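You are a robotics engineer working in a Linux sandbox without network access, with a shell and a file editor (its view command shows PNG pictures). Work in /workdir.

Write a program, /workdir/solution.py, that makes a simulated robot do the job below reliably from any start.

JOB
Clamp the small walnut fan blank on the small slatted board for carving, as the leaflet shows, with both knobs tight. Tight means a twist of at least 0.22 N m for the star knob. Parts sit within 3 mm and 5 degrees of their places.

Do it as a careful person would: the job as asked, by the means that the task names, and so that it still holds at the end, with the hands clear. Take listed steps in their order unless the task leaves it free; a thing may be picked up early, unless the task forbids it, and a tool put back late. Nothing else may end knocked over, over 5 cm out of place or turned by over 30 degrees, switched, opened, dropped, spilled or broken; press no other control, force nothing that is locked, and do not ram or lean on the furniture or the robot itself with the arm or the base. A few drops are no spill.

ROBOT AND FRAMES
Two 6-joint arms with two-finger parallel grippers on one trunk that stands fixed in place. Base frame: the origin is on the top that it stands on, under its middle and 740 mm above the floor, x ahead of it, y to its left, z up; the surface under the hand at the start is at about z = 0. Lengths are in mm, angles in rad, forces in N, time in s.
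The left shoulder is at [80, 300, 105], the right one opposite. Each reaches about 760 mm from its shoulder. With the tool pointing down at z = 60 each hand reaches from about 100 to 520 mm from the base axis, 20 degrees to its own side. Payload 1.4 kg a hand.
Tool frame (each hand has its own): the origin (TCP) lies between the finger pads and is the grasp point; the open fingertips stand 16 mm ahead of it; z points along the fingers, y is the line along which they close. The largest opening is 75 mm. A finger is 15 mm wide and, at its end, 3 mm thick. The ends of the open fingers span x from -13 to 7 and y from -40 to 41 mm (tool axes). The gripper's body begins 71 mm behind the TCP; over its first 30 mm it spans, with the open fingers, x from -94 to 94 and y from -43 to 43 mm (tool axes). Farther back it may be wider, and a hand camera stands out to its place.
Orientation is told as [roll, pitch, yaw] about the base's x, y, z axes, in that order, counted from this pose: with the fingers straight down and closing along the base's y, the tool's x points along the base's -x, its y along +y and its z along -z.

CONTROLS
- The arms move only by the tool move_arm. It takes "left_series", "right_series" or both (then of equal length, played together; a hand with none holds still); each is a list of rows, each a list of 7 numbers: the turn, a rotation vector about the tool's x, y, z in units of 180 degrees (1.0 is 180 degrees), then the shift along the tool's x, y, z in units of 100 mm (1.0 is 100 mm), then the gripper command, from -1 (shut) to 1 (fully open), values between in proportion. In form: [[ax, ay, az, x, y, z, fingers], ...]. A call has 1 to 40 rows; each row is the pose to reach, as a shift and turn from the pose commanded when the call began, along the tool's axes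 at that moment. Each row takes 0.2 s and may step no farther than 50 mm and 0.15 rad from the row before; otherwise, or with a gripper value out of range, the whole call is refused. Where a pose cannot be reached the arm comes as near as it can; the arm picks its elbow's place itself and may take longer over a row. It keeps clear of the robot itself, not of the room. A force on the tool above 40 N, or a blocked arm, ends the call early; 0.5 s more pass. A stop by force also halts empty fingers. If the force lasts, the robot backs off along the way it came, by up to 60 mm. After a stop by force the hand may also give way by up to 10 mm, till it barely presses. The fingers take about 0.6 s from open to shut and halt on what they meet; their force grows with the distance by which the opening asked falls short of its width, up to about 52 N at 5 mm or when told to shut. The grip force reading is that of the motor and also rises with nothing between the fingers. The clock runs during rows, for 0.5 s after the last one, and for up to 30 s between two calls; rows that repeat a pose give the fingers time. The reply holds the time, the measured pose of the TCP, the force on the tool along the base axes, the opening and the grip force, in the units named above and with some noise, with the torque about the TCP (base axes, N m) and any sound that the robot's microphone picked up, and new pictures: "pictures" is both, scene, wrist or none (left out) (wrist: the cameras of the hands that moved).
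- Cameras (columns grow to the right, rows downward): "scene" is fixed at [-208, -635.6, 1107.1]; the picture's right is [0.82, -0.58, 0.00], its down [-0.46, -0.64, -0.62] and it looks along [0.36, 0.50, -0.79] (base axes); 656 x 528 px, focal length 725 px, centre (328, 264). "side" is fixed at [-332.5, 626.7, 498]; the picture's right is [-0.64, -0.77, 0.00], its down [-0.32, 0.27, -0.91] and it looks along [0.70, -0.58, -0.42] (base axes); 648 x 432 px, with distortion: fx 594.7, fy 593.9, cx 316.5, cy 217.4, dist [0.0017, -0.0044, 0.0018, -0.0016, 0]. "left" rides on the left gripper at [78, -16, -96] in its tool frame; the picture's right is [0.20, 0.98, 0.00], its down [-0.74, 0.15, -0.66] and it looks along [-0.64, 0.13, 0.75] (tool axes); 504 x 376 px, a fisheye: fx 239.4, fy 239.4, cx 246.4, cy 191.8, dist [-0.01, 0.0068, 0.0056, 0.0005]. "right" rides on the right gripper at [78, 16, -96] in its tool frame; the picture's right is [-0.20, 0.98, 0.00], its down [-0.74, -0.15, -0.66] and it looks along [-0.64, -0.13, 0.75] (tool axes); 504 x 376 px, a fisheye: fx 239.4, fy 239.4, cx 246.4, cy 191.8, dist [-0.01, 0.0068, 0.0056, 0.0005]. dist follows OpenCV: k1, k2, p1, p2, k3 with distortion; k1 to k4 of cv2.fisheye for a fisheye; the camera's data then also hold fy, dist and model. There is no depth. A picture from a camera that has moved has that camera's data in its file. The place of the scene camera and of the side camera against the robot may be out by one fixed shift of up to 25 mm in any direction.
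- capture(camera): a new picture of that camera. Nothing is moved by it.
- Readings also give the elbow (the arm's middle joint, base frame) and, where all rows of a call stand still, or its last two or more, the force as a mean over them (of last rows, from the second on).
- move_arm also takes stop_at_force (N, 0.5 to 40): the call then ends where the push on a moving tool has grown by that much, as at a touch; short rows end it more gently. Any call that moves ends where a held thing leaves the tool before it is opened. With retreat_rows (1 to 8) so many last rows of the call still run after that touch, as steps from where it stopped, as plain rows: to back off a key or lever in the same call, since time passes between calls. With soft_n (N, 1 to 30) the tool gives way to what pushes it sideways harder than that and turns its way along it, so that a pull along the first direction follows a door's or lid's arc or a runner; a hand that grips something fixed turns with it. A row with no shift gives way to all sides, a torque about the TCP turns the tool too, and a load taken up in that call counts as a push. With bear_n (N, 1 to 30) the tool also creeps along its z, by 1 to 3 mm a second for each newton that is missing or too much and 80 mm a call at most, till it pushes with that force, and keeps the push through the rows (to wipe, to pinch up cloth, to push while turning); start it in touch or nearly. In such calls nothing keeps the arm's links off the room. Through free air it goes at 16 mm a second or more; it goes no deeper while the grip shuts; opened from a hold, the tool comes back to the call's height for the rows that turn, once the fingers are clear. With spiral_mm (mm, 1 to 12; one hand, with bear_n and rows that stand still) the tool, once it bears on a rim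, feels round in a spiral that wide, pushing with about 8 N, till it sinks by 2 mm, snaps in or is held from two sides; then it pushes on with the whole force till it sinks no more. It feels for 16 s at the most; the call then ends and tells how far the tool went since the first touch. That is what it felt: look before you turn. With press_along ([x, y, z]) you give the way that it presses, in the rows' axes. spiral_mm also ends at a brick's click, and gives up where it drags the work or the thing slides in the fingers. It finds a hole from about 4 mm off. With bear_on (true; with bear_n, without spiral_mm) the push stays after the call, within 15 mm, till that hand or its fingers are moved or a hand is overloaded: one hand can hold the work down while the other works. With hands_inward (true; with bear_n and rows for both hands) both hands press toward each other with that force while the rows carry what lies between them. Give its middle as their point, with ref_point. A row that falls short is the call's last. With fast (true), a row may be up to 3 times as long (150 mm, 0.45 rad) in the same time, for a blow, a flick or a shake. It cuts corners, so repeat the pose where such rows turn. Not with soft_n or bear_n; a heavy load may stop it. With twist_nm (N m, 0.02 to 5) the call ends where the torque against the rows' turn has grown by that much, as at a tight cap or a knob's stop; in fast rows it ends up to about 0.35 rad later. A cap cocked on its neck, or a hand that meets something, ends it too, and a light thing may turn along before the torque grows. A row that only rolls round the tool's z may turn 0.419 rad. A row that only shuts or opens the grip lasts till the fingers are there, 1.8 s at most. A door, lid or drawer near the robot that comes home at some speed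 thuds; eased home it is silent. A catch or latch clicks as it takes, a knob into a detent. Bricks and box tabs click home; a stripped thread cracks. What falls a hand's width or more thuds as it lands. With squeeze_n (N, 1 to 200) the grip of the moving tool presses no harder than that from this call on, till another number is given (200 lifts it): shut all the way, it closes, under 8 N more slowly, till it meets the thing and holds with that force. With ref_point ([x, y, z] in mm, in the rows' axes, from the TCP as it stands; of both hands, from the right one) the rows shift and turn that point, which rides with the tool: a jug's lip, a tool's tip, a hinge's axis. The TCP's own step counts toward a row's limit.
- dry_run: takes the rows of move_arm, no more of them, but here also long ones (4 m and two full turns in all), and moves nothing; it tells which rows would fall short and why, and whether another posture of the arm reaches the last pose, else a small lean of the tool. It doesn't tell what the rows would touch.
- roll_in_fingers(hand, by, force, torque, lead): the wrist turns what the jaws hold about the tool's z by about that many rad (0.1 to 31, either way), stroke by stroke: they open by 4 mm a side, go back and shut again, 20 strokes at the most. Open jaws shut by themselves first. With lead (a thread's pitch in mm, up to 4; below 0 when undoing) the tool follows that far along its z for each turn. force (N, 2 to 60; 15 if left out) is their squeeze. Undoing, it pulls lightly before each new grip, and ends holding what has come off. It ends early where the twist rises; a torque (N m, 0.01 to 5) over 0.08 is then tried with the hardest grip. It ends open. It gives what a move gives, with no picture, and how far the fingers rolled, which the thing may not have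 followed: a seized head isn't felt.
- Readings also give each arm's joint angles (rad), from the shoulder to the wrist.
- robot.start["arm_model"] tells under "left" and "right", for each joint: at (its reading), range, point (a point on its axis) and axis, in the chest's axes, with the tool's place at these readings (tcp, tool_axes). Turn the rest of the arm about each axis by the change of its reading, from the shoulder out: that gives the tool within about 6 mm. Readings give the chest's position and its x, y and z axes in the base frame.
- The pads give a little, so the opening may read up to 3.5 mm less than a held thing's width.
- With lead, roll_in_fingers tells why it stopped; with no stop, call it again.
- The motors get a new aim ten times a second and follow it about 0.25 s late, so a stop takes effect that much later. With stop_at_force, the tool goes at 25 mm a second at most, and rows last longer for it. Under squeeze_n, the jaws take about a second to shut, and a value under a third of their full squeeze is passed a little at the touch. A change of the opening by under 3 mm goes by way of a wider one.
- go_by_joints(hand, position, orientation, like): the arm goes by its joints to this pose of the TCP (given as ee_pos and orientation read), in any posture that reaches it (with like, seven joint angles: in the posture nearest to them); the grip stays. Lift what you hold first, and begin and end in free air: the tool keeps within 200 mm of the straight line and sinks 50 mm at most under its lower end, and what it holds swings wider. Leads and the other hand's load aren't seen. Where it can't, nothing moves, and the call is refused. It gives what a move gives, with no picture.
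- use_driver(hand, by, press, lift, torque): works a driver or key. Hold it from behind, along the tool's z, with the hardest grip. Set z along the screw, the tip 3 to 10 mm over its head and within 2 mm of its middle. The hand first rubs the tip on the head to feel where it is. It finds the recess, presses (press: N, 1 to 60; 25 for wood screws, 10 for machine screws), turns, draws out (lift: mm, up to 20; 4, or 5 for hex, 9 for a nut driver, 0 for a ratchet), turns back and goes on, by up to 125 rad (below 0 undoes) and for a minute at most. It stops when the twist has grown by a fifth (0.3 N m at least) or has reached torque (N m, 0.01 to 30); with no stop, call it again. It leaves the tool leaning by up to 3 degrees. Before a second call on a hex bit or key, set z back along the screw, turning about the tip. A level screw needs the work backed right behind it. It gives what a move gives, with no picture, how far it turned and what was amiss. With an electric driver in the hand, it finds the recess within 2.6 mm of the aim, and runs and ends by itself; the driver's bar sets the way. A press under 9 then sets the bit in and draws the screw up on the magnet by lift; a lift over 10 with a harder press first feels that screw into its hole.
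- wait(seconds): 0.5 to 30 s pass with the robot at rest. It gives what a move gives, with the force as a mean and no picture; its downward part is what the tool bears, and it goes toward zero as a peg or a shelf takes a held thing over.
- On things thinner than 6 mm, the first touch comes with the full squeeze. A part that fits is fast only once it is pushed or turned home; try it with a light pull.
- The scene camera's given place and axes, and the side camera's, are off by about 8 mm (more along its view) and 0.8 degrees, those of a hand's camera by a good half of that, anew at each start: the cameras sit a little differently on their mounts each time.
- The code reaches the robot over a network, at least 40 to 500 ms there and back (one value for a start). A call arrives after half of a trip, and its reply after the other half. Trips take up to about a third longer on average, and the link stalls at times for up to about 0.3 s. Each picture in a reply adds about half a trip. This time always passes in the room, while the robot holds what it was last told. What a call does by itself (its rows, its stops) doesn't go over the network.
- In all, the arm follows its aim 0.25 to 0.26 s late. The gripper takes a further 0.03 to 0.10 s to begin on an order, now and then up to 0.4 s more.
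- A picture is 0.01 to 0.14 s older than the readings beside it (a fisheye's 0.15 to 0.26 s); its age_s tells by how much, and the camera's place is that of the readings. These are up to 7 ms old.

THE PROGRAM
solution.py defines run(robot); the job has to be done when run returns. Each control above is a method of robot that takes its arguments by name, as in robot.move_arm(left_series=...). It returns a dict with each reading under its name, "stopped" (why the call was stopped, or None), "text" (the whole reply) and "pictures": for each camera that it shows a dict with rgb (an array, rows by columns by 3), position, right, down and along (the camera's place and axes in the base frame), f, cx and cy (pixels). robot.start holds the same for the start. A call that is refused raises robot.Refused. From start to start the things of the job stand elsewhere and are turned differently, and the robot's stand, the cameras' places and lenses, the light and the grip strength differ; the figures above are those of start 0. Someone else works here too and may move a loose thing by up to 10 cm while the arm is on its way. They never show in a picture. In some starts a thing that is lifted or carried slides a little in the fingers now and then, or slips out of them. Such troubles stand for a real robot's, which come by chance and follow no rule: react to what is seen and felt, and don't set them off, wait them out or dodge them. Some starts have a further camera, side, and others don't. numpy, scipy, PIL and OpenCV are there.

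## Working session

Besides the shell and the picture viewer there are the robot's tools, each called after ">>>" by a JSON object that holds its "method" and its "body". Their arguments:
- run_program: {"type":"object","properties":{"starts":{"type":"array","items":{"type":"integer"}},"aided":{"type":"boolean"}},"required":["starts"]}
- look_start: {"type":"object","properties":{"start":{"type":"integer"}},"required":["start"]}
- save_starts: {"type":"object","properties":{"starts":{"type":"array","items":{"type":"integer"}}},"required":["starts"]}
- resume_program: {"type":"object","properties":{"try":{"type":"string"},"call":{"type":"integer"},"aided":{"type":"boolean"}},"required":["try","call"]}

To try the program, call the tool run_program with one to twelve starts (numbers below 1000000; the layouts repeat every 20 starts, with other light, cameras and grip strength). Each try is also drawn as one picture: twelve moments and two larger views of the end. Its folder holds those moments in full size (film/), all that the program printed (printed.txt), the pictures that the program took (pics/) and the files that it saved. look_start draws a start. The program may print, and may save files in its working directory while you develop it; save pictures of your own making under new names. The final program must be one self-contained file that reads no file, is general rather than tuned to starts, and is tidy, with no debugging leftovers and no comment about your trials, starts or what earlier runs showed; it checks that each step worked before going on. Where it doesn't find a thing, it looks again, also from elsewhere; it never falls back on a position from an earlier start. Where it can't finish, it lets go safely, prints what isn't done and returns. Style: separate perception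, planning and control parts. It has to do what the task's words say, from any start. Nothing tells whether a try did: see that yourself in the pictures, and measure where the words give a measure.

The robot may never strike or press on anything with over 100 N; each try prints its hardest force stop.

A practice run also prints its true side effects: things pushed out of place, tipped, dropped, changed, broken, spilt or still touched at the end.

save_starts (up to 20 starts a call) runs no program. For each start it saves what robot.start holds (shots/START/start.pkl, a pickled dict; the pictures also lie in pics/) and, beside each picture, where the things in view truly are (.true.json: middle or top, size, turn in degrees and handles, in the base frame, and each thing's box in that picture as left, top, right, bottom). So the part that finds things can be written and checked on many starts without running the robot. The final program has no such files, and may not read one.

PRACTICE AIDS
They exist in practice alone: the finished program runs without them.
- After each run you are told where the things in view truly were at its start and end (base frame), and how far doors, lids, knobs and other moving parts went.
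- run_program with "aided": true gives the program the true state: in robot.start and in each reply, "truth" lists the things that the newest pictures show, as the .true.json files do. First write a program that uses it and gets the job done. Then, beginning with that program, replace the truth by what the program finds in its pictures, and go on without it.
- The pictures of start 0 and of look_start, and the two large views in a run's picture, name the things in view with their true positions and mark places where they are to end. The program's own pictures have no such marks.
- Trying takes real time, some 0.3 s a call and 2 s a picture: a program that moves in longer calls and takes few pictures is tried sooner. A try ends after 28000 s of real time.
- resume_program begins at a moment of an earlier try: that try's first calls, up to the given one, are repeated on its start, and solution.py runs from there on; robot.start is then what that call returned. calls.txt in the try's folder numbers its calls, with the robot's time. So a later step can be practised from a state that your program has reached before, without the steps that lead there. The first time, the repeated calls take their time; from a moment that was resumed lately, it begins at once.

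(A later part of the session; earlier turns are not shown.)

```bash
cd /workdir && cat src/e_finding.py src/f_routes.py
```

```text
from d_calibration import *

# =============================================================================
# Perception: finding the things on the bench
# =============================================================================

BENCH_LOW, BENCH_HIGH = np.array([-60.0, -760.0]), np.array([720.0, 760.0])


def bench_grid(cell):
    return np.stack(np.meshgrid(*map(np.arange, BENCH_LOW, BENCH_HIGH, (cell, cell)), indexing="ij"), -1)


ROBOT_STANDS = Shape().add_solids(prism(circle(55, 12, (-5, 0)), 0, 400),
                                  *[box(20, 100, y - 105, y + 105, 0, 25) for y in (-300, 300)],
                                  *[prism(circle(50, 12, ARM_BASE[hand][:2]), 0, 110) for hand in HANDS])


class Terrain:
    """A height map of all that stands on the bench."""

    CELL = 2.0
    GRID = bench_grid(CELL)

    def __init__(self, things=(), heights=0.0):
        self.heights = np.full(self.GRID.shape[:2], heights, np.float32)
        self._widened = {}
        for shape, pose in things:
            for solid in shape.solids:
                self._add(solid, pose)

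    def _cells(self, points):
        cells = np.rint((points[..., :2] - BENCH_LOW) / self.CELL).astype(int)
        return np.clip(cells[..., 0], 0, len(self.GRID) - 1), np.clip(cells[..., 1], 0, self.GRID.shape[1] - 1)

    def _add(self, solid, pose):
        area = tuple(slice(cells.min(), cells.max() + 1) for cells in self._cells(apply(pose, solid.vertices)))
        planes = solid.planes @ inv(pose)
        slope = np.where(np.abs(planes[:, 2]) < 1e-6, 1e-6, planes[:, 2])
        levels = -(self.GRID[area] @ planes[:, :2].T + planes[:, 3]) / slope
        top, bottom = levels[..., slope > 0].min(-1), levels[..., slope < 0].max(-1)
        self.heights[area] = np.maximum(self.heights[area], np.where(top >= bottom, top, 0))

    def height(self, points, margin=0):
        """The greatest height within a sideways margin of each point."""
        if margin not in self._widened:
            span = np.arange(-int(margin / self.CELL), int(margin / self.CELL) + 1) * self.CELL
            disc = np.hypot(span, span[:, None]) <= margin + self.CELL / 4
            self._widened[margin] = cv2.dilate(self.heights, disc.astype(np.uint8))
        return self._widened[margin][self._cells(np.asarray(points))]

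    def headroom(self, poses, points, margins):
        """For each margin and pose, the least height of the points above what is beneath them."""
        placed = np.float32(points) @ np.float32(poses[:, :3, :3]).transpose(0, 2, 1) + np.float32(poses[:, None, :3, 3])
        return np.array([(placed[..., 2] - self.height(placed, margin)).min(1) for margin in margins])


def plan_view(views, materials, z, cell):
    """A map of one level, from -1 to 1 by whether it shows the material, and 0 where unseen."""
    grid = bench_grid(cell)
    points = np.dstack([grid, np.full(grid.shape[:2], z)])
    total, weights = np.zeros((2, *grid.shape[:2]))
    for view in views:
        steepness = unit(view.eye - points)[..., 2] ** 4
        both = sample(np.dstack([2 * view.material(*materials) - view.free, view.free]), view.project(points))
        total += steepness * both[..., 0]
        weights += steepness * both[..., 1]
    return (total / (weights + 0.05)).astype(np.float32)


def find_flat(views, materials, z, covers, reach, cell=5.0):
    """The level pose at which a patch of a material fits best, and a score of up to 1.

    covers tells for points in the patch's own frame whether they belong to it.
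    """
    plan = plan_view(views, materials, z, cell)
    span = np.arange(-(reach // cell) - 4, reach // cell + 5) * cell
    offsets = np.stack(np.meshgrid(span, span, indexing="ij"), -1)
    best = -1.0, None
    for yaw in np.radians(np.arange(0, 360, 4)):
        inside = covers(*np.moveaxis(offsets @ rot(EZ * yaw)[:2, :2], -1, 0)).astype(np.float32)
        pattern = 2 * inside - cv2.dilate(inside, cv2.getStructuringElement(cv2.MORPH_ELLIPSE, (9, 9)))
        scores = cv2.filter2D(plan, -1, pattern / np.abs(pattern).sum(), borderType=cv2.BORDER_CONSTANT)
        if scores.max() > best[0]:
            best = scores.max(), flat_pose(*BENCH_LOW + cell * np.array(np.unravel_index(scores.argmax(), plan.shape)), yaw)
    return best[::-1]


def sees(view, point, distance):
    return np.linalg.norm(view.eye - point) < distance and sample(view.free, view.project(point)) > 0.9


def find_board(calibration, views):
    """Finds the board in views of arms that are not yet calibrated, and calibrates them on it."""
    rough, _ = find_flat(views, ["board"], BOARD_TOP, lambda x, y: (abs(x) < 160) & (abs(y) < 90), 185)
    useful = [view for view in views if np.linalg.norm(view.eye - rough[:3, 3]) < 400
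              and visible_trace(view, BOARD, rough)[1] > 0.5]
    options = [[s for view in useful if (s := sight_board(view, align_board(view, guess), (12, 0.04)))]
               for guess in (rough, rough @ flat_pose(0, 0, np.pi))]
    sightings = max(options, key=lambda option: sum(s.support for s in option))
    if not sightings:
        return False
    clearest = max(sightings, key=lambda s: s.support)
    board = clearest.view.pose @ clearest.board
    calibration.board = flat_pose(*board[:2, 3], yaw_of(board))
    calibration.sightings = sightings
    calibration.solve((100, 50, 20, 10, 5, 5))
    calibration.sightings = [s for view in useful
                             if (s := sight_board(calibration.place(view), calibration.board, (5, 0.02)))]
    calibration.solve((20, 10, 5))
    return True


def best_views(views, point, count, distance=520):
    """Views that show a point: the nearest first, then others from unlike directions."""
    left, chosen = [view for view in views if sees(view, point, distance)], []
    while left and len(chosen) < count:
        chosen.append(max(left, key=lambda view: min([angle_between(view.eye - point, other.eye - point)
                                                      for other in chosen] + [0.6])
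                          * sample(view.free, view.project(point) + circle(22, 8)).mean() ** 2
                          / np.linalg.norm(view.eye - point) ** 2))
        left.remove(chosen[-1])
    return chosen


def find_leaflet(views, others):
    rough, score = find_flat(views, ["paper"], 0, lambda x, y: (abs(x) < 215) & (y > 0) & (y < 60), 225)
    if score < 0.3:
        return []
    if rough[:3, 1] @ rough[:3, 3] < 0:
        rough = rough @ flat_pose(0, 60, np.pi)
    fit = fit_shape(LEAFLET, rough, [view for view in views if np.linalg.norm(view.eye - rough[:3, 3]) < 500], near(rough, [20, 20, 0.1, 0.005, 0.001, 0.05]),
                    (12, 8, 5, 3, 2), others)
    return [(LEAFLET, fit.pose)]


def find_trays(views):
    patches = ((["felt", "walnut"], lambda x, y: (abs(x) < 107) & (abs(y) < 97) & ((abs(x) > 85) | (abs(y + 71) > 17))),
               (["felt", "purple"], lambda x, y: (abs(x) < 92) & (abs(y) < 67)))
    trays = []
    for shape, (materials, covers) in zip(TRAYS, patches):
        rough, score = find_flat(views, materials, TRAY_TOP, covers, shape.radius)
        if score > 0.3 and (seeing := best_views(views, rough[:3, 3], 4)):
            fits = [fit_shape(shape, pose, seeing, near(pose, [8, 8, 0.1, 0.001, 0.001, 0.05]), (8, 5, 3, 2))
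                    for pose in (rough, rough @ flat_pose(0, 0, np.pi))]
            trays.append((shape, max(fits, key=lambda fit: fit.quality).pose))
    return trays


def find_cloth(views, screens, cell=10.0):
    """A height map of the cloths: as high as the views leave room for."""
    cloths = [name for name in MATERIALS if "cloth" in name]
    footprint = ndimage.binary_opening(ndimage.binary_fill_holes(plan_view(views, cloths, 5, cell) > 0), np.ones((4, 4)))
    levels = np.arange(10, 161, 10.0)
    points = np.vstack([at_height(bench_grid(cell)[footprint], z) for z in levels])
    clear = np.zeros(len(points))
    for view in views:
        cloth = cv2.dilate(cv2.morphologyEx(view.material(*cloths), cv2.MORPH_CLOSE, np.ones((9, 9))), None)
        other = cv2.blur(view.material("wood", "felt", "board", "paper", "walnut") * (cloth < 0.5), (5, 5))
        through = sample(other, view.project(points)) > 0.6
        for shape, pose in screens:
            through &= ~shape.hides(apply(inv(pose), view.eye), apply(inv(pose), points), 10)
        clear += through
    heights = np.zeros(footprint.shape, np.float32)
    heights[footprint] = (levels[:, None] * (clear.reshape(len(levels), -1) < 1)).max(0).clip(10)
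    return cv2.resize(heights, Terrain.GRID.shape[1::-1], interpolation=cv2.INTER_NEAREST)


def roundness_map(views, z, radius, cell):
    """A map of one level by how clearly a wooden ball of that radius is outlined there."""
    grid = bench_grid(cell)
    points = np.dstack([grid, np.full(grid.shape[:2], z)])
    total, weights = np.zeros((2, *grid.shape[:2]))
    for view in views:
        ranges = np.linalg.norm(view.eye - points, axis=-1)
        close = ranges < 420
        centres, sizes = view.project(points[close]), view.focal[0] * radius / ranges[close, None]
        outline, seen = 0, 0
        for spoke, doubled in zip(circle(1, 12), circle(1, 6)):
            response = np.dstack([cv2.dilate(view.grain @ np.float32(doubled), np.ones((5, 5))), view.free])
            ends = sample(response, np.array([centres + sizes * spoke, centres - sizes * spoke]))
            outline, seen = outline + np.sqrt(ends[..., 0].clip(0).prod(0)) / 6, seen + ends[..., 1].prod(0) / 6
        wood = sample(cv2.blur(view.material("wood"), (11, 11)), centres)
        weight = seen ** 4 * (200 / ranges[close]) ** 2
        total[close] += weight * outline * wood ** 2
        weights[close] += weight
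    return (total / (weights + 0.1)).astype(np.float32)


def likely_points(kind, views, ground, cell=4.0):
    """Points where the middle of such a part may be, the likeliest first."""
    grid, found = bench_grid(cell), []
    for z in (16, 30, 44):
        if kind is DOG:
            evidence = roundness_map(views, z, 13.5, cell) * (ground.height(grid, 6) < z - 8)
        else:
            evidence = cv2.GaussianBlur(plan_view(views, [kind.material], z, cell).clip(0), (0, 0), kind.shape.radius / 3 / cell)
        peaks = (evidence == cv2.dilate(evidence, np.ones((7, 7)))) & (evidence > 0.07)
        found += [(value, np.r_[point, z]) for value, point in zip(evidence[peaks], grid[peaks])]
    points = []
    for _, point in sorted(found, key=lambda pair: -pair[0]):
        if all(np.linalg.norm((point - other)[:2]) > 22 for other in points):
            points.append(point)
    return points


def match_shifts(view, cues, shape, pose, shifts):
    """How well the shape's outline matches the view after each shift; cues are its grain and material."""
    line = trace(view, shape, pose)
    line = line[line.outline | (line.edges[:, 15] == PAINTED)]
    line = line[::len(line.pixels) // 40 + 1]
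    middle = apply(pose, shape.centre)
    pixels = line.pixels + (view.project(middle + shifts) - view.project(middle))[:, None]
    x, y = line.normals.T
    on, inside = sample(cues, pixels), sample(cues, pixels - 2.5 * line.normals)
    return (np.sqrt((on[..., 0] * (x * x - y * y) + on[..., 1] * 2 * x * y).clip(0)) * inside[..., 2]).mean(1)


def refine_part(kind, pose, views, others, spread=(4, 4, 3, 0.08, 0.08, 0.2), reaches=(5, 4, 3, 2, 2)):
    middle = frame(None, apply(pose, kind.shape.centre))
    return fit_shape(kind.shape, pose, views, near(pose, spread, middle), reaches, others)


def cue_image(view, kind):
    return np.dstack([cv2.GaussianBlur(view.grain, (0, 0), 1.0), view.material(kind.material)])


def foot_levels(kind, point, ground):
    """The heights at which the lowest point of a part near a point may be; a dog may stand in a hole."""
    around = np.vstack([circle(radius, 8, point[:2]) for radius in (4, 0.7 * kind.shape.radius)])
    heights = np.unique(ground.height(around).round())
    levels = heights[np.diff(heights, prepend=-9) > 2]
    return np.r_[levels, levels[-1] - DOG_PEG] if kind is DOG and levels[-1] > DOG_PEG else levels


def settled(kind, pose, ground):
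    """The nearest pose in which the part rests squarely on a level; the pose itself if none is near."""
    rests = unit(np.vstack([kind.spins[:, :3, :3] @ down for down in (*kind.downs, -EZ)]))
    down = -pose[2, :3]
    rest = rests[np.argmax(rests @ down)]
    if angle_between(rest, down) > 4 / kind.shape.radius:
        return pose
    R = pose[:3, :3] @ Rotation.align_vectors([down], [rest])[0].as_matrix()
    middle = apply(pose, kind.shape.centre)
    square = frame(R, middle - R @ kind.shape.centre)
    gap = min(foot_levels(kind, middle, ground) - apply(square, kind.shape.vertices)[:, 2].min(), key=abs)
    return shifted(square, EZ * gap) if abs(gap) < 4 else pose


def identify(kind, point, views, ground, others):
    """The best fit of a part near a point, out of all the ways in which it may lie there."""
    views = best_views(views, point, 4)
    if not views:
        return None
    span = np.arange(-15, 15.1, 2.5)
    shifts = np.array(list(itertools.product(span, span, foot_levels(kind, point, ground))))
    cues = [cue_image(view, kind) for view in views[:3]]
    guesses = []
    for down in {*kind.downs, (0, 0, -1)}:
        ranked = []
        for pose in frame(None, [*point[:2], 0]) @ kind.headings(down, 24):
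            scores = sum(match_shifts(view, cue, kind.shape, pose, shifts) for view, cue in zip(views, cues))
            ranked.append((scores.max(), shifted(pose, shifts[scores.argmax()])))
        guesses += sorted(ranked, key=lambda pair: -pair[0])[:3]
    guesses.sort(key=lambda pair: -pair[0])
    return max((refine_part(kind, pose, views, others) for score, pose in guesses[:6] if score >= 0.75 * guesses[0][0]),
               key=lambda fit: fit.quality)


def find_fan(views, ground, others):
    rough, score = max((find_flat(views, ["walnut"], z + FAN_HEIGHT, lambda x, y: (y > 0) & (abs(np.hypot(x, y) - 72) < 28), 100)
                        for z in (0, BOARD_TOP)), key=lambda pair: pair[1])
    views = best_views(views, apply(rough, FAN.shape.centre), 4)
    if score < 0.15 or not views:
        return None
    levels = np.unique((ground.height(apply(rough, FAN.shape.vertices)) / 3).round() * 3)
    return max((refine_part(FAN, shifted(rough, EZ * z), views, others, (8, 8, 5, 0.05, 0.05, 0.1), (12, 8, 5, 3, 2, 2))
                for z in levels), key=lambda fit: fit.quality)


def convincing(kind, fit):
    return fit is not None and fit.support > 20 and fit.quality > (0.47 if kind is DOG else 0.58)


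def vacant(point, things):
    return all(shape.distance(apply(inv(pose), point)) > 6 for shape, pose in things)


def supported(kind, pose, ground):
    """Whether the part rests on what is beneath it, neither floating nor sunk into it."""
    points = kind.shape.edges[:, :3]
    if kind is DOG and pose[2, 2] > 0.98 and ground.height(circle(13, 8, pose[:2, 3])).min() > DOG_PEG:
        return pose[2, 3] - ground.height(pose[:3, 3]) > -DOG_PEG - 4
    gaps = apply(pose, points)[:, 2] - ground.height(apply(pose, points))
    return np.percentile(gaps, 10) > -4 and ground.headroom(pose[None], points, (4,))[0, 0] < 6


def find_parts(kind, views, ground, others, count, centre=None, within=np.inf):
    """The poses of up to count parts of a kind, besides the known others."""
    if kind is FAN:
        fit = find_fan(views, ground, others)
        return [settled(kind, fit.pose, ground)] if convincing(kind, fit) else []
    points = [point for point in likely_points(kind, views, ground) if vacant(point, others)
              and (centre is None or np.linalg.norm((point - centre)[:2]) < within)]
    fits = [identify(kind, point, views, ground, others) for point in points[:count + 4]]
    found = []
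    for fit in sorted((fit for fit in fits if convincing(kind, fit)), key=lambda fit: -fit.quality):
        if supported(kind, fit.pose, ground) and vacant(apply(fit.pose, kind.shape.centre), others + found):
            found.append((kind.shape, settled(kind, fit.pose, ground)))
    return [pose for _, pose in found[:count]]


def in_place(kind, pose, place, rise=0.0):
    """Whether a measured pose is well within the job's tolerance of a place, or of one up to rise above it."""
    offset = inv(place) @ pose
    shift = apply(offset, kind.shape.centre) - kind.shape.centre
    shift[2] -= np.clip(shift[2], 0, rise)
    if kind.folds > 1:
        return np.linalg.norm(shift) < 4 and angle_between(offset[:3, 2], EZ) < np.radians(9)
    return np.linalg.norm(shift) < 2.8 and np.linalg.norm(rotvec(offset)) < np.radians(3.5)


def find_in_hand(kind, view, held):
    """The fit of a part between the pads, where it may have slid and turned from its pose `held`."""
    def refine(pose, spread):
        spread = np.maximum(spread, (3, 2, 2, 0.03, 0.05, 0.1) if kind is FAN else 0)
        return fit_shape(kind.shape, pose, [view], near(pose, spread, view.tool), slack=0.01)

    cues, guesses = cue_image(view, kind), []
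    shifts = np.array(list(itertools.product(np.arange(-14, 14.1), [0], [-2, 0, 2]))) @ view.tool[:3, :3].T
    for slide, turn in itertools.product(range(-5, 16, 5), np.radians(range(-24, 25, 6))):
        pose = view.tool @ frame(rot(EY * turn), EZ * slide) @ held
        scores = match_shifts(view, cues, kind.shape, pose, shifts)
        guesses.append((scores.max(), shifted(pose, shifts[scores.argmax()])))
    guesses.sort(key=lambda pair: -pair[0])
    slid = max((refine(pose, (3, 0.5, 3, 0.01, 0.08, 0.01)) for _, pose in guesses[:5]), key=lambda fit: fit.quality)
    kept = refine(view.tool @ held, (2, 0.5, 0.8, 0.01, 0.02, 0.01))
    return slid if slid.quality > kept.quality + 0.08 else kept
from e_finding import *

# =============================================================================
# Planning: free room, routes through it and places to look from
# =============================================================================

@cache
def gripper_points(hand, opening):
    camera = Solid(box(-14, 14, -16, 16, -25, 5))
    blades, roots = ([finger_pieces(side, opening)[k] for side in (1, -1) for k in ks] for ks in ((0,), (1, 2)))
    return np.vstack([Solid(piece).skin(5) for piece in blades] + [Solid(piece).skin(12) for piece in roots]
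                     + [Solid(piece).skin(22) for piece in palm_pieces()] + [apply(CAMERA_MOUNT[hand], camera.skin(12))])


def joint_room(q):
    """How far joint angles are from their limits and from a stretched elbow; negative if unreachable."""
    room = np.minimum(q - JOINT_LOW - [0, 0, 0.4, 0, 0, 0], JOINT_HIGH - q).min(-1)
    return np.nan_to_num(room, nan=-1.0)


def eased(count):
    """Fractions of a move, one a row, that start and end gently."""
    speeds = np.minimum(np.minimum(np.arange(1, count + 1), np.arange(count, 0, -1)), 3)
    return np.cumsum(speeds) / speeds.sum()


def plan_route(arm, start, goal, terrain, points):
    """Joint angles from start to goal, with the arm raised on the way as far as needed; else None."""
    ends = np.array([start, goal])
    if np.isnan(ends).any():
        return None
    for lift in np.arange(0, 1.3, 0.1):
        raised = ends - [0, 1, 0, 0, 0, 0] * np.minimum(lift, ends[:, 1:2] + 0.9).clip(0)
        raised[:, 2] -= (lift - (ends - raised)[:, 1]) * 0.7
        corners = np.array([start, *raised, goal])
        lengths = np.r_[0, np.cumsum(np.linalg.norm(np.diff(corners, axis=0), axis=1) + 1e-6)]
        marks = np.linspace(0, lengths[-1], int(lengths[-1] / 0.04) + 2)
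        route = np.array([np.interp(marks, lengths, angles) for angles in corners.T]).T
        tools = np.array([arm.tool(q) for q in route])
        close, wide = terrain.headroom(tools, points, (4, 24))
        travelled = np.minimum(marks, marks[::-1])
        if np.all(close > np.minimum(min(close[0], close[-1]) - 2 + 100 * travelled, 20)) and np.all(wide[travelled > 0.3] > 15):
            return route
    return None


def hand_attitudes(tilts, turns=24, leans=8):
    """Tool rotations at every heading, upright and leaning each way."""
    axes = at_height(circle(1, leans), 0)
    tips = [np.eye(3)] + [rot(axis * tilt) for axis in axes for tilt in tilts]
    return np.array([rot(EZ * yaw) @ tip @ TOOL_DOWN for yaw in np.arange(turns) * 2 * np.pi / turns for tip in tips])


def plan_viewpoints(arm, terrain, target, distances, count, known=()):
    """Joint angles from which the hand's camera sees a target, as unlike the known ones as may be."""
    turns = hand_attitudes((0.25, 0.5, 0.75))
    sight = unit(arm.mount[:3, 2] + 0.8 * EZ)
    tools = np.array([frame(R, target - R @ (arm.mount[:3, 3] + distance * sight)) for R in turns for distance in distances])
    joints = arm.rough_joints(tools)
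    good = (joint_room(joints) > 0.05) & (tools[:, 2, :3] @ sight < -0.65)
    tools, joints = tools[good], joints[good]
    good = terrain.headroom(tools, gripper_points(arm.hand, FULL_OPENING), (24,))[0] > 20
    tools, joints = tools[good], joints[good]
    remoteness = np.linalg.norm(tools[:, :3] @ arm.mount[:, 3] - target, axis=1) / min(distances)
    chosen = []
    while len(joints) and len(chosen) < count:
        novelty = np.min([np.linalg.norm((joints - q) * [2, 2, 2, 1, 1, 0.5], axis=1) for q in [*known, *chosen]]
                         or [-tools[:, 2, :3] @ sight], axis=0)
        chosen.append(joints[np.argmax(novelty / remoteness ** 2)])
    return chosen
```

```bash
cd /workdir && cat src/g_grasps.py src/h_control.py
```

```text
from f_routes import *

# =============================================================================
# Planning: how to hold a part, and where to set it down for another hold
# =============================================================================

HOVER = 36.0
REGRASP_COST = 4.0
PICK_GAPS, RELEASE_GAP = (22.0, 11.0), 11.0
LOBE, STROKE_OPENING = np.pi / 3, 50.0


@dataclass
class Grasp:
    """The tool's pose in a part's frame; fitting tells whether the part can be fitted so."""
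    tool: np.ndarray
    width: float
    cost: float
    fitting: bool


def pinches(kind, point, across, width, cost, fitting_lean, depths=(4, 9, 12), leans=range(-180, 180, 10), back=0):
    """Grasps that close on a point along one line, leaning (degrees) about that line."""
    straight = -EZ if abs(across[2]) < 0.5 else EY
    for sign, lean, depth in itertools.product((1, -1), leans, depths):
        y = sign * np.asarray(across, float)
        z = rot(y * np.radians(lean)) @ straight
        R = np.c_[np.cross(y, z), y, z]
        tool = frame(R, point - R @ [-back, 0, depth])
        if kind.shape.distance(apply(tool, gripper_points("left", width + 5))).min() > 1:
            yield Grasp(tool, width, cost + 0.25 * max(depth - 9, 0) + 0.03 * depth, abs(lean) <= fitting_lean)


@cache
def grasps_of(kind):
    if kind is DOG:
        families = [pinches(kind, EZ * z, EY, 24, cost, 70) for z, cost in ((28, 0), (32, 0.5))]
        families.append(pinches(kind, EZ * 7, EY, 13.5, 0.5, -1, (9, 12)))
    elif kind is CLAMP:
        middle = CLAMP_HEIGHT - CLAMP_BAR / 2
        families = [pinches(kind, (x, 0, middle), EY, 22, abs(x) / 30, 60) for x in (-27, -13, 0, 15, 34)]
        families += [pinches(kind, (x, 0, middle), EZ, 12, 0.5, -1, (4, 9)) for x in (15, 34)]
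    elif kind is KNOB:
        star = EZ * (KNOB_HUB + KNOB_HEIGHT) / 2
        families = [pinches(kind, star, EY, 32, 0, 30), pinches(kind, star, EX, 36.6, 1, -1),
                    pinches(kind, EZ * 5, EX, 18.2, 1, -1, (12,))]
    else:
        radii = at_height(circle(1, 36)[1:18], 0)
        families = [pinches(kind, r * (FAN_INNER + FAN_OUTER) / 2 + EZ * FAN_HEIGHT / 2, r, 58, 2 * r[0] ** 2, 40,
                            (10,), range(-40, 41, 10), 5) for r in radii]
    return list(itertools.chain(*families))


@cache
def grasp_tools(kind):
    """The tool's poses in the part's frame, by grasp and spin."""
    return kind.spins @ np.array([grasp.tool for grasp in grasps_of(kind)])[:, None]


def opening_for(grasp_width, gap):
    return min(grasp_width + gap, FULL_OPENING)


def rate_tools(arm, terrain, tools, openings):
    """The cost of coming straight down to each tool pose; infinite where that cannot be done."""
    shape, openings = tools.shape[:-2], np.broadcast_to(openings, tools.shape[:-2]).ravel()
    tools = tools.reshape(-1, 4, 4)
    costs = np.full(len(tools), np.inf, np.float32)
    index = np.flatnonzero((tools[:, 2, 2] < -0.3) & (np.abs(tools[:, 2, 1]) < 0.55))
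    room = np.minimum(*(joint_room(arm.rough_joints(frame(None, EZ * z) @ tools[index])) for z in (0, HOVER)))
    index, room = index[room > 0.02], room[room > 0.02]
    costs[index] = 0.03 / room + 1.5 * (1 + tools[index, 2, 2]) + 3 * np.abs(tools[index, 2, 1])
    for opening in np.unique(openings):
        points, same = gripper_points(arm.hand, opening), index[openings[index] == opening]
        low = (tools[same, 2, :3] @ points[ConvexHull(points).vertices].T).min(1, initial=np.inf) + tools[same, 2, 3] < 1.5
        costs[same[low]] = np.inf
        for chunk in np.array_split(same[~low], len(same) // 500 + 1):
            tight, snug, wide = terrain.headroom(tools[chunk], points, (2, 6, 12))
            costs[chunk] += np.where(tight < 1.5, np.inf, 1 / tight.clip(1) + 1.2 * (snug < 1) + 0.4 * (wide < 1))
    return costs.reshape(shape)


def rate_grasps(arm, terrain, kind, poses, gap):
    """Costs by pose of the part, grasp and spin."""
    openings = np.array([[opening_for(grasp.width, gap)] for grasp in grasps_of(kind)])
    return np.concatenate([rate_tools(arm, terrain, some[:, None, None] @ grasp_tools(kind), openings)
                           for some in np.array_split(np.asarray(poses), len(poses) // 10 + 1)])


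def free_spots(terrain, kind):
    """A few points of the bare bench, well spread, with room round them for a part and the hand."""
    grid = Terrain.GRID[::5, ::5].reshape(-1, 2)
    room = (cv2.distanceTransform((terrain.heights < 1).astype(np.uint8), cv2.DIST_L2, 5) * Terrain.CELL)[::5, ::5].ravel()
    reach = np.array([np.linalg.norm(grid - ARM_BASE[hand][:2], axis=1) for hand in HANDS])
    usable = (room > kind.shape.radius + 10) & (grid[:, 0] > 90) & (np.abs(grid[:, 1]) < 400) & (abs(reach.min(0) - 290) < 130)
    merit = np.where(usable, room.clip(0, 80) - 0.12 * reach.max(0), -np.inf)
    spots = []
    while len(spots) < 6 and np.isfinite(merit.max()):
        spots.append(grid[merit.argmax()])
        merit[np.linalg.norm(grid - spots[-1], axis=1) < 70] = -np.inf
    return spots


@dataclass
class Transfer:
    """One pick and place. start and end are poses of the part, spun to suit the grasp.

    goal numbers the goal at which it ends, and is None for a stopover.
    """
    hand: str
    grasp: Grasp
    opening: float
    start: np.ndarray
    end: np.ndarray
    goal: int
    cost: float


class TransferPlanner:
    """Finds the cheapest chain of picks and places that brings a part to one of its goals.

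    Picks that resemble one of the shunned tool poses cost more.
    """

    def __init__(self, arms, terrain, kind, pose, goals, shunned=()):
        self.arms, self.terrain, self.kind, self.grasps = arms, terrain, kind, grasps_of(kind)
        self.pose, self.goals, self.ends = pose, goals, list(goals)
        self.holding = np.array([grasp.cost for grasp in self.grasps])
        self.picking = np.concatenate([self._rate([pose], gap) + k for k, gap in enumerate(PICK_GAPS)])
        tools = pose @ grasp_tools(kind)
        for tool in shunned:
            self.picking += 2 * (np.abs(tools[..., :3, 1] @ tool[:3, 1]) > 0.9) + (tools[..., :3, 2] @ tool[:3, 2] > 0.97)
        self.placing = self._rate(goals, RELEASE_GAP) + [[0 if grasp.fitting else np.inf] for grasp in self.grasps]
        if kind is KNOB:
            free = np.isfinite(self.placing)
            self.placing += (3 - (free & np.roll(free, 1, 3)).sum(3, keepdims=True)).clip(0)

    def _rate(self, poses, gap):
        """Costs by pose, hand, grasp and spin."""
        return np.stack([rate_grasps(self.arms[hand], self.terrain, self.kind, poses, gap) for hand in HANDS], 1)

    def add_stopovers(self):
        kind = self.kind
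        stopovers = [frame(None, [*spot, 0]) @ pair for spot in free_spots(self.terrain, kind)
                     for put, rest in (*zip(kind.downs, kind.downs), *kind.settlings)
                     for pair in zip(kind.headings(put, 12), itertools.cycle(kind.headings(rest, 12)))]
        if not stopovers:
            return
        poses, index = np.unique(np.concatenate(stopovers), axis=0, return_inverse=True)
        costs, (put, rest) = self._rate(poses, PICK_GAPS[0]), index.reshape(-1, 2).T
        finishing, putting, taking = self.placing.min((0, 3)), costs.min(3)[put], costs.min(3)[rest]
        onward = np.full(len(put), np.inf)
        for _ in range(4):
            held = np.minimum(finishing, (putting + onward[:, None, None]).min(0)) + self.holding
            onward = REGRASP_COST + (taking + held).min((1, 2))
        self.ends += list(poses[put])
        self.placing = np.concatenate([self.placing, costs[put] + onward[:, None, None, None]])

    def first_transfer(self):
        totals = self.picking.min((0, 3)) + self.holding + self.placing.min((0, 3))
        hand, grasp = np.unravel_index(totals.argmin(), totals.shape)
        (gap, first), (end, last) = (divmod(costs[:, hand, grasp].argmin(), self.kind.folds)
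                                     for costs in (self.picking, self.placing))
        return Transfer(HANDS[hand], self.grasps[grasp], opening_for(self.grasps[grasp].width, PICK_GAPS[gap]),
                        self.pose @ self.kind.spins[first], self.ends[end] @ self.kind.spins[last],
                        end if end < len(self.goals) else None, totals.min())


def plan_transfer(planners):
    """The key of the planner with the cheapest chain, and the first transfer of that chain."""
    if min(planner.first_transfer().cost for planner in planners.values()) > REGRASP_COST + 1.5:
        for planner in planners.values():
            planner.add_stopovers()
    return min(((key, planner.first_transfer()) for key, planner in planners.items()), key=lambda pair: pair[1].cost)


def widest_stroke(arm, terrain, knob, tool):
    """The least and greatest turn of a knob's pose between which a tool fixed in its frame is free."""
    turns = np.radians(np.arange(-360, 360, 5))
    tools = knob @ np.array([flat_pose(0, 0, turn) for turn in turns]) @ tool
    runs, count = ndimage.label(np.isfinite(rate_tools(arm, terrain, tools, STROKE_OPENING)))
    widest = turns[runs == 1 + np.bincount(runs)[1:].argmax()] if count else np.zeros(1)
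    return widest[0], widest[-1]


@dataclass
class Stroke:
    """The hand grips the knob at the turn `last + span` from its seat's heading and turns it to `last`."""
    hand: str
    grasp: Grasp
    last: float
    span: float


def plan_stroke(arms, terrain, seat):
    """The hand and grasp that turn a knob farthest at a time."""
    strokes = []
    for hand, grasp in itertools.product(HANDS, grasps_of(KNOB)):
        if grasp.fitting:
            last, first = widest_stroke(arms[hand], terrain, seat, grasp.tool)
            strokes.append(Stroke(hand, grasp, last, (first - last + 1e-6) // LOBE * LOBE))
    return max(strokes, key=lambda stroke: stroke.span * (1 - 0.7 * abs(stroke.grasp.tool[2, 0])) - stroke.grasp.cost)
from g_grasps import *

# =============================================================================
# Control: moving one arm
# =============================================================================

JOINT_STICKING = np.array([0.007, 0.022, 0.026, 0.03, 0.01, 0.012])


class Mishap(Exception):
    """A step did not go as planned; it may be tried again after a new look."""


def read_joints(reply, hand):
    return inverse(hand, tool_pose(reply[f"{hand}_ee_pos"], reply[f"{hand}_orientation"]))


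def between(start, end, fractions):
    turn, shift = rotvec(end @ inv(start)), (end - start)[:3, 3]
    return [frame(rot(turn * k) @ start[:3, :3], start[:3, 3] + shift * k) for k in fractions]


def within_row_limits(start, end):
    step = pose_step(inv(start) @ end)
    count = int(max(np.linalg.norm(step[:3]) / 48, np.linalg.norm(step[3:]) / 0.145)) + 1
    return between(start, end, np.arange(1, count + 1) / count)


class Arm:
    """Drives one arm. aim is the pose last commanded, in the terms of the readings."""

    def __init__(self, robot, model):
        self.robot, self.model, self.hand = robot, model, model.hand
        self.reply, self.joints, self.swing_lag = robot.start, read_joints(robot.start, model.hand), 0.0
        self.aim, self.aim_known = forward(self.hand, self.joints), False
        self.asked_opening = self.opening
        self.lead, self.trim = np.zeros(6), np.eye(4)

    @property
    def tool(self):
        return self.trim @ self.model.tool(self.joints, self.swing_lag)

    @property
    def opening(self):
        return self.reply[f"{self.hand}_gripper_width"]

    @property
    def twist(self):
        """The torque that resists a clockwise turn about the upright, as the wrist's roll feels it."""
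        along = forward(self.hand, self.joints)[:3, 2]
        return self.reply[f"{self.hand}_moment"] @ along / along[2]

    def call(self, control, **arguments):
        """Calls one of the robot's controls, notes the readings and returns why it was stopped, if it was."""
        try:
            self.reply = control(**arguments)
        except self.robot.Refused as refusal:
            self.forget_aim()
            raise Mishap(str(refusal)) from refusal
        joints = read_joints(self.reply, self.hand)
        self.joints, self.swing_lag = joints, np.clip(self.swing_lag + (joints[0] - self.joints[0]) / 0.002, -1, 1)
        if self.reply["stopped"]:
            self.forget_aim()
        return self.reply["stopped"]

    def forget_aim(self):
        self.aim, self.aim_known = forward(self.hand, self.joints), False

    def rest(self):
        self.call(self.robot.wait, seconds=0.5)

    def joints_for(self, tool):
        return self.model.joints(inv(self.trim) @ tool, self.swing_lag)

    def aim_for(self, tool):
        joints = self.joints_for(tool)
        if joint_room(joints) < -0.03:
            raise Mishap(f"the {self.hand} arm does not reach")
        return forward(self.hand, np.clip(joints + self.lead, JOINT_LOW, JOINT_HIGH))

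    def resettle(self, aim):
        """A short move in free air to an absolute aim, after which the aim is known again."""
        if self.call(self.robot.go_by_joints, hand=self.hand, position=aim[:3, 3].tolist(),
                     orientation=tool_angles(aim).tolist()):
            raise Mishap(self.reply["stopped"])
        self.aim, self.aim_known = aim, True

    def play(self, aims, opening=None, may_stop=False, **options):
        """Runs rows through the aims, and tells whether the call was stopped."""
        if opening is not None:
            self.asked_opening = opening
        grip = float(np.clip(2 * self.asked_opening / FULL_OPENING - 1, -1, 1))
        path = [pose for start, end in zip([self.aim, *aims], aims) for pose in within_row_limits(start, end)]
        for first in range(0, len(path), 40):
            steps = [pose_step(inv(self.aim) @ pose) for pose in path[first:first + 40]]
            rows = [[*(step[3:] / np.pi).tolist(), *(step[:3] / 100).tolist(), grip] for step in steps]
            self.aim = path[first + len(rows) - 1]
            if self.call(self.robot.move_arm, **{f"{self.hand}_series": rows}, **options):
                if may_stop:
                    return True
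                raise Mishap(self.reply["stopped"])
        return False

    def glide(self, aim, pace=20.0, **options):
        """A straight move to an aim, at no more than pace mm a row."""
        step = pose_step(inv(self.aim) @ aim)
        rows = max(np.linalg.norm(step[:3]) / pace, np.linalg.norm(step[3:]) / 0.1)
        return self.play(between(self.aim, aim, eased(int(rows + min(rows, 2)) + 1)), **options)

    def move_to(self, tool, pace=20.0, **options):
        return self.glide(self.aim_for(tool), pace, **options)

    def steer(self, tool, pace=12.0):
        """Moves to a pose, learns by how much the joints fall short, and returns the miss."""
        self.move_to(tool, pace)
        self.lead = np.clip(self.lead + 0.6 * (self.joints_for(tool) - self.joints), -JOINT_STICKING, JOINT_STICKING)
        return (self.tool - tool)[:3, 3]

    def rise(self, height):
        """Goes straight up from where the hand is, as far as the arm allows."""
        here = forward(self.hand, self.joints)
        for lift in np.arange(height, 1, -4):
            if joint_room(inverse(self.hand, shifted(here, EZ * lift))) > -0.03:
                return self.glide(shifted(here, EZ * lift), 10)

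    def ease(self):
        """Stops pushing down."""
        self.glide(shifted(self.aim, EZ * max((forward(self.hand, self.joints) - self.aim)[2, 3] - 1.5, 0)))

    def feel_for_hole(self):
        """Presses down lightly and feels round in a spiral until the held part sinks."""
        self.play([self.aim] * 3, may_stop=True, bear_n=6, spiral_mm=4, press_along=(-self.aim[2, :3]).tolist())
        self.forget_aim()

    def follow(self, route, opening=None):
        """Moves along joint angles."""
        self.lead, self.trim = np.zeros(6), np.eye(4)
        if not self.aim_known:
            self.resettle(forward(self.hand, route[0]))
        poses = [forward(self.hand, q) for q in route]
        steps = np.array([pose_step(inv(a) @ b) for a, b in zip(poses, poses[1:])])
        effort = np.max([np.linalg.norm(steps[:, :3], axis=1) / 40, np.linalg.norm(steps[:, 3:], axis=1) / 0.13,
                         np.abs(np.diff(route, axis=0)).max(1) / 0.15], axis=0)
        marks = np.r_[0, np.cumsum(effort + 1e-9)]
        joints = np.array([np.interp(eased(int(marks[-1]) + 3) * marks[-1], marks, angles) for angles in np.transpose(route)])
        self.play([forward(self.hand, q) for q in joints.T], opening)

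    def set_opening(self, opening, squeeze=200):
        self.play([self.aim], opening, may_stop=True, squeeze_n=squeeze)

    def photograph(self, bench):
        self.rest()
        picture = self.robot.capture(camera=self.hand)["pictures"][self.hand]
        return View(self.hand, picture, self.joints, self.swing_lag, self.opening, bench)
```

```bash
cd /workdir && cat src/i_survey.py src/j_handling.py
```

```text
from h_control import *

# =============================================================================
# The job: looking round
# =============================================================================

# Joint angles of the left arm; the right arm mirrors them.
SURVEY = np.array([[0.5, 0.2, 1.25, 1.5, 0, 0], [-0.1, 0.24, 1.26, 1.5, 0, 0], [-0.7, 0.27, 1.28, 1.5, 0, 0],
                   [-1.0, 0.1, 1.52, 1.5, 0, 0], [-0.7, -0.3, 1.92, 1.5, 0, 0], [0.1, -0.3, 1.92, 1.5, 0, 0],
                   [0.9, -0.3, 1.92, 1.5, 0, 0]])
PARK = np.array([0.4, -0.3, 1.5, 1.4, 0, 0])
OUTSKIRTS = [np.array([x, y * side, 20]) for x, y in ((120, 120), (150, 520), (480, 480), (500, 150)) for side in (1, -1)]


def mirrored(joints, hand):
    return joints * np.array([SIDE[hand], 1, 1, 1, SIDE[hand], SIDE[hand]])


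@dataclass(eq=False)
class Part:
    """pose is None while its whereabouts are unknown; place numbers its place once it is fitted."""
    kind: Kind
    pose: np.ndarray = None
    place: int = None
    tight: bool = False
    failed_picks: tuple = ()

    @property
    def centre(self):
        return apply(self.pose, self.kind.shape.centre)


class Workshop:
    """The robot's arms, and what they have found out about the bench."""

    def __init__(self, robot):
        self.calibration = Calibration({hand: read_joints(robot.start, hand) for hand in HANDS})
        self.arms = {hand: Arm(robot, self.calibration.arms[hand]) for hand in HANDS}
        self.bench_colours = dict.fromkeys(HANDS)
        self.fixtures = [(ROBOT_STANDS, np.eye(4))]
        self.cloth = 0.0
        self.parts = [Part(kind) for kind in (FAN, DOG, CLAMP, KNOB) for _ in kind.places]
        self.surveyed = False

    @property
    def board(self):
        return self.calibration.board

    def things(self, without=None):
        return [(part.kind.shape, part.pose) for part in self.parts if part.pose is not None and part is not without]

    def terrain(self, without=None):
        return Terrain(self.fixtures + [(BOARD, self.board)] + self.things(without), self.cloth)

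    def travel(self, arm, goal, terrain, opening=None, load=np.zeros((0, 3))):
        points = np.vstack([gripper_points(arm.hand, round(opening or arm.opening)), load])
        route = plan_route(arm.model, inverse(arm.hand, arm.aim), goal, terrain, points)
        if route is None:
            raise Mishap(f"no free way for the {arm.hand} arm")
        arm.follow(route, opening)

    def park(self, arm):
        if np.abs(arm.joints - mirrored(PARK, arm.hand)).max() > 0.1:
            self.travel(arm, mirrored(PARK, arm.hand), self.terrain())

    def use(self, hand):
        """One arm, with the other out of its way."""
        self.park(self.arms[HANDS[1 - HANDS.index(hand)]])
        return self.arms[hand]

    def look(self, arm):
        view = self.calibration.place(arm.photograph(self.bench_colours[arm.hand]))
        view.pose = arm.trim @ view.pose
        return view

    def anchor(self, arm, view):
        """Corrects a view, and the arm in its present posture, by the board; tells whether that was seen."""
        sighting = (sight_board(view, self.board, (1.5, 0.004), self.things(), (5, 3, 2, 2))
                    or sight_board(view, self.board, (6, 0.03), self.things(), (14, 10, 7, 5, 3, 2, 2)))
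        if sighting is None:
            return False
        seen = view.pose @ sighting.board
        if np.abs(apply(seen, BOARD.vertices) - apply(self.board, BOARD.vertices))[:, :2].max() > 5:
            self.calibration.board = flat_pose(*seen[:2, 3], yaw_of(seen))
            self.follow_board()
        pose = self.board @ inv(sighting.board)
        arm.trim, view.pose = pose @ inv(view.pose) @ arm.trim, pose
        return True

    def follow_board(self):
        for part in self.parts:
            if part.place is not None:
                part.pose = self.board @ part.kind.places[part.place]

    def look_round(self, point, count, distances=(220, 260, 320)):
        """Yields the arm and its view from each of several sides of a point."""
        terrain = self.terrain()
        terrain.heights = terrain.heights.clip(DOG_LENGTH)
        for hand in sorted(HANDS, key=lambda hand: abs(np.linalg.norm((point - ARM_BASE[hand])[:2]) - 280)):
            if viewpoints := plan_viewpoints(self.arms[hand].model, terrain, point, distances, count):
                arm = self.use(hand)
                for joints in sorted(viewpoints, key=lambda q: q[5]):
                    self.travel(arm, joints, terrain, FULL_OPENING)
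                    yield arm, self.look(arm)
                return

    def board_views(self, point, distances=(200, 240, 300)):
        """Views of a point over the board, each corrected by the board."""
        views = [view for arm, view in self.look_round(point, 3, distances) if self.anchor(arm, view)]
        if not views:
            self.surveyed = False
            raise Mishap("the slatted board is not where it was")
        return views

    def sweep(self, arm):
        views = []
        for joints in mirrored(SURVEY, arm.hand):
            arm.follow(np.linspace(inverse(arm.hand, arm.aim), joints, 12), FULL_OPENING)
            views.append(self.look(arm))
        arm.follow(np.linspace(inverse(arm.hand, arm.aim), mirrored(PARK, arm.hand), 12))
        return views

    def calibrate(self):
        views = []
        for arm in self.arms.values():
            arm.follow(np.linspace(arm.joints - [0, 0.12, 0, 0.05, 0, 0], mirrored(PARK, arm.hand), 12), FULL_OPENING)
        for hand, arm in self.arms.items():
            own = self.sweep(arm)
            self.bench_colours[hand] = bench_colour([view.picture for view in own])
            for view in own:
                view.bench = self.bench_colours[hand]
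            self.calibration.measure_mount(own)
            views += own
        if not find_board(self.calibration, [self.calibration.place(view) for view in views]):
            raise Mishap("the slatted board is not in sight")
        leaflet = find_leaflet([self.calibration.place(view) for view in views], [(BOARD, self.board)])
        over_board = np.linalg.norm(Terrain.GRID - self.board[:2, 3], axis=-1) < 220
        terrain = Terrain(self.fixtures + leaflet, np.where(over_board, 80, 150))
        for hand, arm in self.arms.items():
            known = [s.view.joints for s in self.calibration.sightings if s.view.hand == hand]
            viewpoints = plan_viewpoints(arm.model, terrain, apply(self.board, EZ * BOARD_TOP), (240, 290, 340, 400), 5, known)
            for joints in sorted(viewpoints, key=lambda q: q[5]):
                self.travel(arm, joints, terrain)
                views.append(self.look(arm))
                if sighting := sight_board(views[-1], align_board(views[-1], self.board), (10, 0.04)):
                    self.calibration.sightings.append(sighting)
                    self.calibration.solve((30, 10))
            self.travel(arm, mirrored(PARK, hand), terrain)
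        self.calibration.solve()
        return [self.calibration.place(view) for view in views]

    def survey(self):
        self.fixtures = self.fixtures[:1]
        views = self.calibrate()
        self.follow_board()
        self.fixtures += find_leaflet(views, [(BOARD, self.board)])
        self.cloth = find_cloth(views, self.fixtures)
        self.fixtures += find_trays(views)
        for kind in (FAN, CLAMP, KNOB, DOG):
            if missing := [part for part in self.parts if part.kind is kind and part.pose is None]:
                for part, pose in zip(missing, find_parts(kind, views, self.terrain(), self.things(), len(missing))):
                    part.pose = pose
        self.surveyed = True

    def find_near(self, kind, point, within, doubted):
        views = [view for _, view in self.look_round(np.r_[point[:2], 20], 4)]
        poses = find_parts(kind, views, self.terrain(), self.things() + doubted, 1, point, within) if views else []
        return poses[0] if poses else None

    def find_anywhere(self, kind, doubted):
        for arm in self.arms.values():
            self.park(arm)
        views = [view for arm in self.arms.values() for view in self.sweep(arm)]
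        points = [point for point in likely_points(kind, views, self.terrain()) if vacant(point, self.things() + doubted)]
        for point in points[:4] + OUTSKIRTS:
            if (pose := self.find_near(kind, point, 180, doubted)) is not None:
                return pose
        return None

    def search(self, part):
        """Finds a part anew: first round where it was last, then all over the bench.

        What has eluded the fingers time after time may be no part at all, and is passed over for once.
        """
        kind, last, part.pose = part.kind, part.pose, None
        doubted = [(kind.shape, last)] if last is not None and len(part.failed_picks) == 3 else []
        if last is not None:
            part.pose = self.find_near(kind, apply(last, kind.shape.centre), 200, doubted)
        if part.pose is None:
            part.pose = self.find_anywhere(kind, doubted)
        if part.pose is None and doubted:
            part.pose = last
        if part.pose is None:
            raise Mishap(f"a {kind.name} is nowhere to be seen")
        if last is None or np.linalg.norm(part.centre - apply(last, kind.shape.centre)) > 6:
            part.failed_picks = ()
from i_survey import *

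# =============================================================================
# The job: handling one part
# =============================================================================

SNUG_TWIST, TIGHT_TWIST = 0.2, 0.5


class Handling:
    """One arm at work on one part. held is the part's pose in the tool's frame while it is gripped."""

    def __init__(self, shop, hand, part, grasp):
        self.shop, self.arm, self.part, self.kind, self.grasp = shop, shop.use(hand), part, part.kind, grasp
        self.held = self.origin = None

    @property
    def gripping(self):
        return self.held is not None and -5 < self.arm.opening - self.grasp.width < 3

    def tool_for(self, pose, height=0.0):
        return shifted(pose @ inv(self.held), EZ * height)

    def height_over(self, pose):
        return (self.arm.tool @ self.held - pose)[2, 3]

    def check_grip(self):
        self.part.pose = self.arm.tool @ self.held
        if not self.gripping:
            raise Mishap(f"the {self.kind.name} is not between the fingers as it should be")

    def sight(self, pose, views, spread):
        """The part's pose as the hand sees it from close by."""
        fit = refine_part(self.kind, pose, views, self.shop.things(self.part), spread)
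        if fit.quality < (0.36 if self.kind is DOG else 0.48) and not self.part.failed_picks:
            raise Mishap(f"the {self.kind.name} is not where it was")
        self.part.pose = fit.pose
        return fit.pose

    def grip(self, pose, opening):
        shop, arm = self.shop, self.arm
        shop.travel(arm, arm.model.joints(shifted(pose @ self.grasp.tool, EZ * HOVER)), shop.terrain(), opening)
        above = shop.look(arm)
        if self.part.place is not None:
            shop.anchor(arm, above)
        pose = self.sight(pose, [above], (4, 4, 0.7, 0.01, 0.01, 0.1))
        for height in (22, 7, 0):
            if arm.steer(shifted(pose @ self.grasp.tool, EZ * height))[2] > 4.5:
                raise Mishap(f"the fingers met something beside the {self.kind.name}")
        beside = shop.look(arm)
        pose = self.sight(pose, [above, beside], (2, 2, 1, 0.02, 0.02, 0.05))
        # The closing pads centre the part and square it up; the rest of its offset stays.
        offset = pose_step(inv(beside.tool) @ pose @ self.grasp.tool) * [1, 0, 1, 0, 1, 0]
        self.held = step_pose(offset) @ inv(self.grasp.tool)
        arm.set_opening(0)
        self.check_grip()

    def pick(self, pose, opening):
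        try:
            self.grip(pose, opening)
            self.origin = self.part.pose
            self.arm.move_to(self.tool_for(self.origin, HOVER), 10)
            self.check_grip()
        except Mishap:
            self.part.failed_picks += (pose @ self.grasp.tool,)
            raise
        self.part.failed_picks = ()

    def carry(self, pose):
        goal = self.arm.model.joints(self.tool_for(pose, HOVER))
        self.shop.travel(self.arm, goal, self.shop.terrain(self.part), load=apply(self.held, self.kind.shape.edges[::3, :3]))

    def review(self, over_board):
        """Looks how the part sits in the fingers."""
        view = self.shop.look(self.arm)
        self.check_grip()
        if over_board:
            self.shop.anchor(self.arm, view)
        fit = find_in_hand(self.kind, view, self.held)
        if fit.quality > 0.3:
            self.held = inv(view.tool) @ fit.pose

    def release(self):
        """Opens the fingers and draws the hand straight up."""
        arm = self.arm
        self.part.pose, self.held = arm.tool @ self.held, None
        arm.set_opening(opening_for(self.grasp.width, RELEASE_GAP))
        arm.rise(HOVER)

    def set_down(self, pose):
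        self.carry(pose)
        self.review(False)
        for height in (14, 6, -1):
            self.arm.steer(self.tool_for(pose, height), 6)
        self.check_grip()
        self.release()

    def line_up(self, goal):
        """Brings the part to just above the point where it meets the board's fittings."""
        arm, entry = self.arm, self.kind.entry
        arm.steer(self.tool_for(goal, entry + 14))
        self.review(True)
        for _ in range(3):
            arm.steer(self.tool_for(goal, entry + 8))
            if np.linalg.norm(arm.steer(self.tool_for(goal, entry + 2.5))[:2]) < 0.9:
                break
            arm.move_to(self.tool_for(goal, entry + 14))

    def press_home(self, goal):
        """Lowers the part with a light push, feels round if it rests on a rim, and tells whether it is down."""
        arm = self.arm
        arm.move_to(self.tool_for(goal, self.height_over(goal) - 10), 3)
        if self.height_over(goal) > (FENCE_TOP - BOARD_TOP if self.kind is FAN else self.kind.entry) - 3:
            arm.feel_for_hole()
        if self.height_over(goal) < (FENCE_TOP - BOARD_TOP if self.kind is FAN else self.kind.entry) - 3:
            arm.move_to(self.tool_for(goal, -6), 4)
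        self.check_grip()
        return self.height_over(goal) < 4

    def slip_in_fan(self, goal):
        """Takes the blank down past the dogs' tops on the fence's side, and then up to the dogs."""
        toward_dogs = goal[:3, 1]
        self.line_up(shifted(goal, -3 * toward_dogs))
        for height, shift in ((16, -3), (15.5, 1.5)):
            self.arm.move_to(self.tool_for(shifted(goal, shift * toward_dogs), height), 3)
        return self.press_home(shifted(goal, 0.5 * toward_dogs))

    def slip_on(self, goal):
        self.line_up(goal)
        return self.press_home(goal)

    def turn_about(self, axis, tool, start, end):
        """Swings a tool pose, given in the frame `axis`, about that frame's z."""
        turns = np.linspace(start, end, int(abs(end - start) / 0.135) + 2)[1:]
        self.arm.play([self.arm.aim_for(axis @ flat_pose(0, 0, turn) @ tool) for turn in turns])

    def start_thread(self, goal, span):
        """Turns the knob on to the stud's end, and tells by a light pull whether the thread has taken."""
        self.line_up(goal)
        pressed = shifted(goal, EZ * (self.kind.entry - 5))
        self.arm.move_to(self.tool_for(pressed), 3)
        self.turn_about(pressed, inv(self.held), 0, -span)
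        turned = goal @ flat_pose(0, 0, -span)
        height = self.height_over(goal)
        self.arm.move_to(self.tool_for(turned, height + 6), 3)
        self.check_grip()
        if self.height_over(goal) < height + 2.5:
            self.arm.move_to(self.tool_for(turned, height), 3)
            return True
        return False

    def fit(self, goal):
        """Takes the part to its place on the board and lets it go there."""
        attempt = self.slip_in_fan if self.kind is FAN else self.slip_on
        if self.kind is KNOB:
            last, first = widest_stroke(self.arm.model, self.shop.terrain(self.part), goal, self.grasp.tool)
            goal, attempt = goal @ flat_pose(0, 0, first), partial(self.start_thread, span=first - last)
        place = inv(self.shop.board) @ goal
        for _ in range(4):
            self.carry(self.shop.board @ place)
            self.review(True)
            if attempt(self.shop.board @ place):
                self.arm.ease()
                return self.release()
            self.arm.rise(HOVER - self.height_over(goal))
        raise Mishap(f"the {self.kind.name} does not go into its place")

    def wind(self, seat, start, end):
        """Turns the gripped knob in short steps until it is tight, or else to the stroke's end; returns its turn."""
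        turn, twist = start, 0.0
        while turn > end + 0.01 and not self.part.tight:
            step = min(np.radians(8 if twist > SNUG_TWIST else 30), turn - end)
            self.turn_about(shifted(seat, -1.5 * EZ), self.grasp.tool, turn, turn - step)
            turn, twist = turn - step, self.arm.twist
            if twist > TIGHT_TWIST:
                self.arm.rest()
                self.part.tight = self.arm.twist > TIGHT_TWIST - 0.05
        return turn

    def tighten(self, seat, stroke):
        """Screws a started knob down, stroke by stroke, until it takes the twist."""
        arm, first = self.arm, stroke.last + stroke.span
        heading = yaw_of(inv(seat) @ self.part.pose)
        start = first - (first - heading) % LOBE
        self.grip(self.part.pose @ flat_pose(0, 0, start - heading), STROKE_OPENING)
        arm.lead, to_go = np.zeros(6), 2 * np.pi * (FREE_THREAD / THREAD_PITCH + 1.5)
        while True:
            to_go -= start - self.wind(seat, start, stroke.last)
            if self.part.tight or to_go < 0:
                break
            arm.set_opening(STROKE_OPENING)
            self.turn_about(seat, self.grasp.tool, stroke.last, start := first)
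            arm.set_opening(0)
            self.check_grip()
        self.release()
        self.part.pose[:3, 3] = (self.shop.board @ KNOB.places[self.part.place])[:3, 3]
        if not self.part.tight:
            raise Mishap("the star knob turns without getting tight")

    def back_out(self):
        """Ends the work after a mishap, with the hand empty and clear of things."""
        if self.gripping and self.origin is not None:
            origin, self.origin = self.origin, None
            try:
                self.arm.rise(min(HOVER, STUD_TOP + 10 - self.lowest_point()))
                self.set_down(origin)
            except Mishap:
                self.lower_until_touch()
        if self.held is not None:
            self.release()
        tool, points = self.arm.tool[None], gripper_points(self.arm.hand, round(self.arm.opening))
        self.arm.rise(min(HOVER, 12 - self.shop.terrain().headroom(tool, points, (12,))[0, 0]))

    def lowest_point(self):
        return apply(self.arm.tool @ self.held, self.kind.shape.vertices)[:, 2].min()

    def lower_until_touch(self):
        if self.gripping:
            pose = self.arm.tool @ self.held
            gap = self.shop.terrain(self.part).headroom(pose[None], self.kind.shape.edges[:, :3], (0,))[0, 0]
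            self.arm.glide(shifted(self.arm.aim, -EZ * max(gap, 0)), 6, may_stop=True)
```

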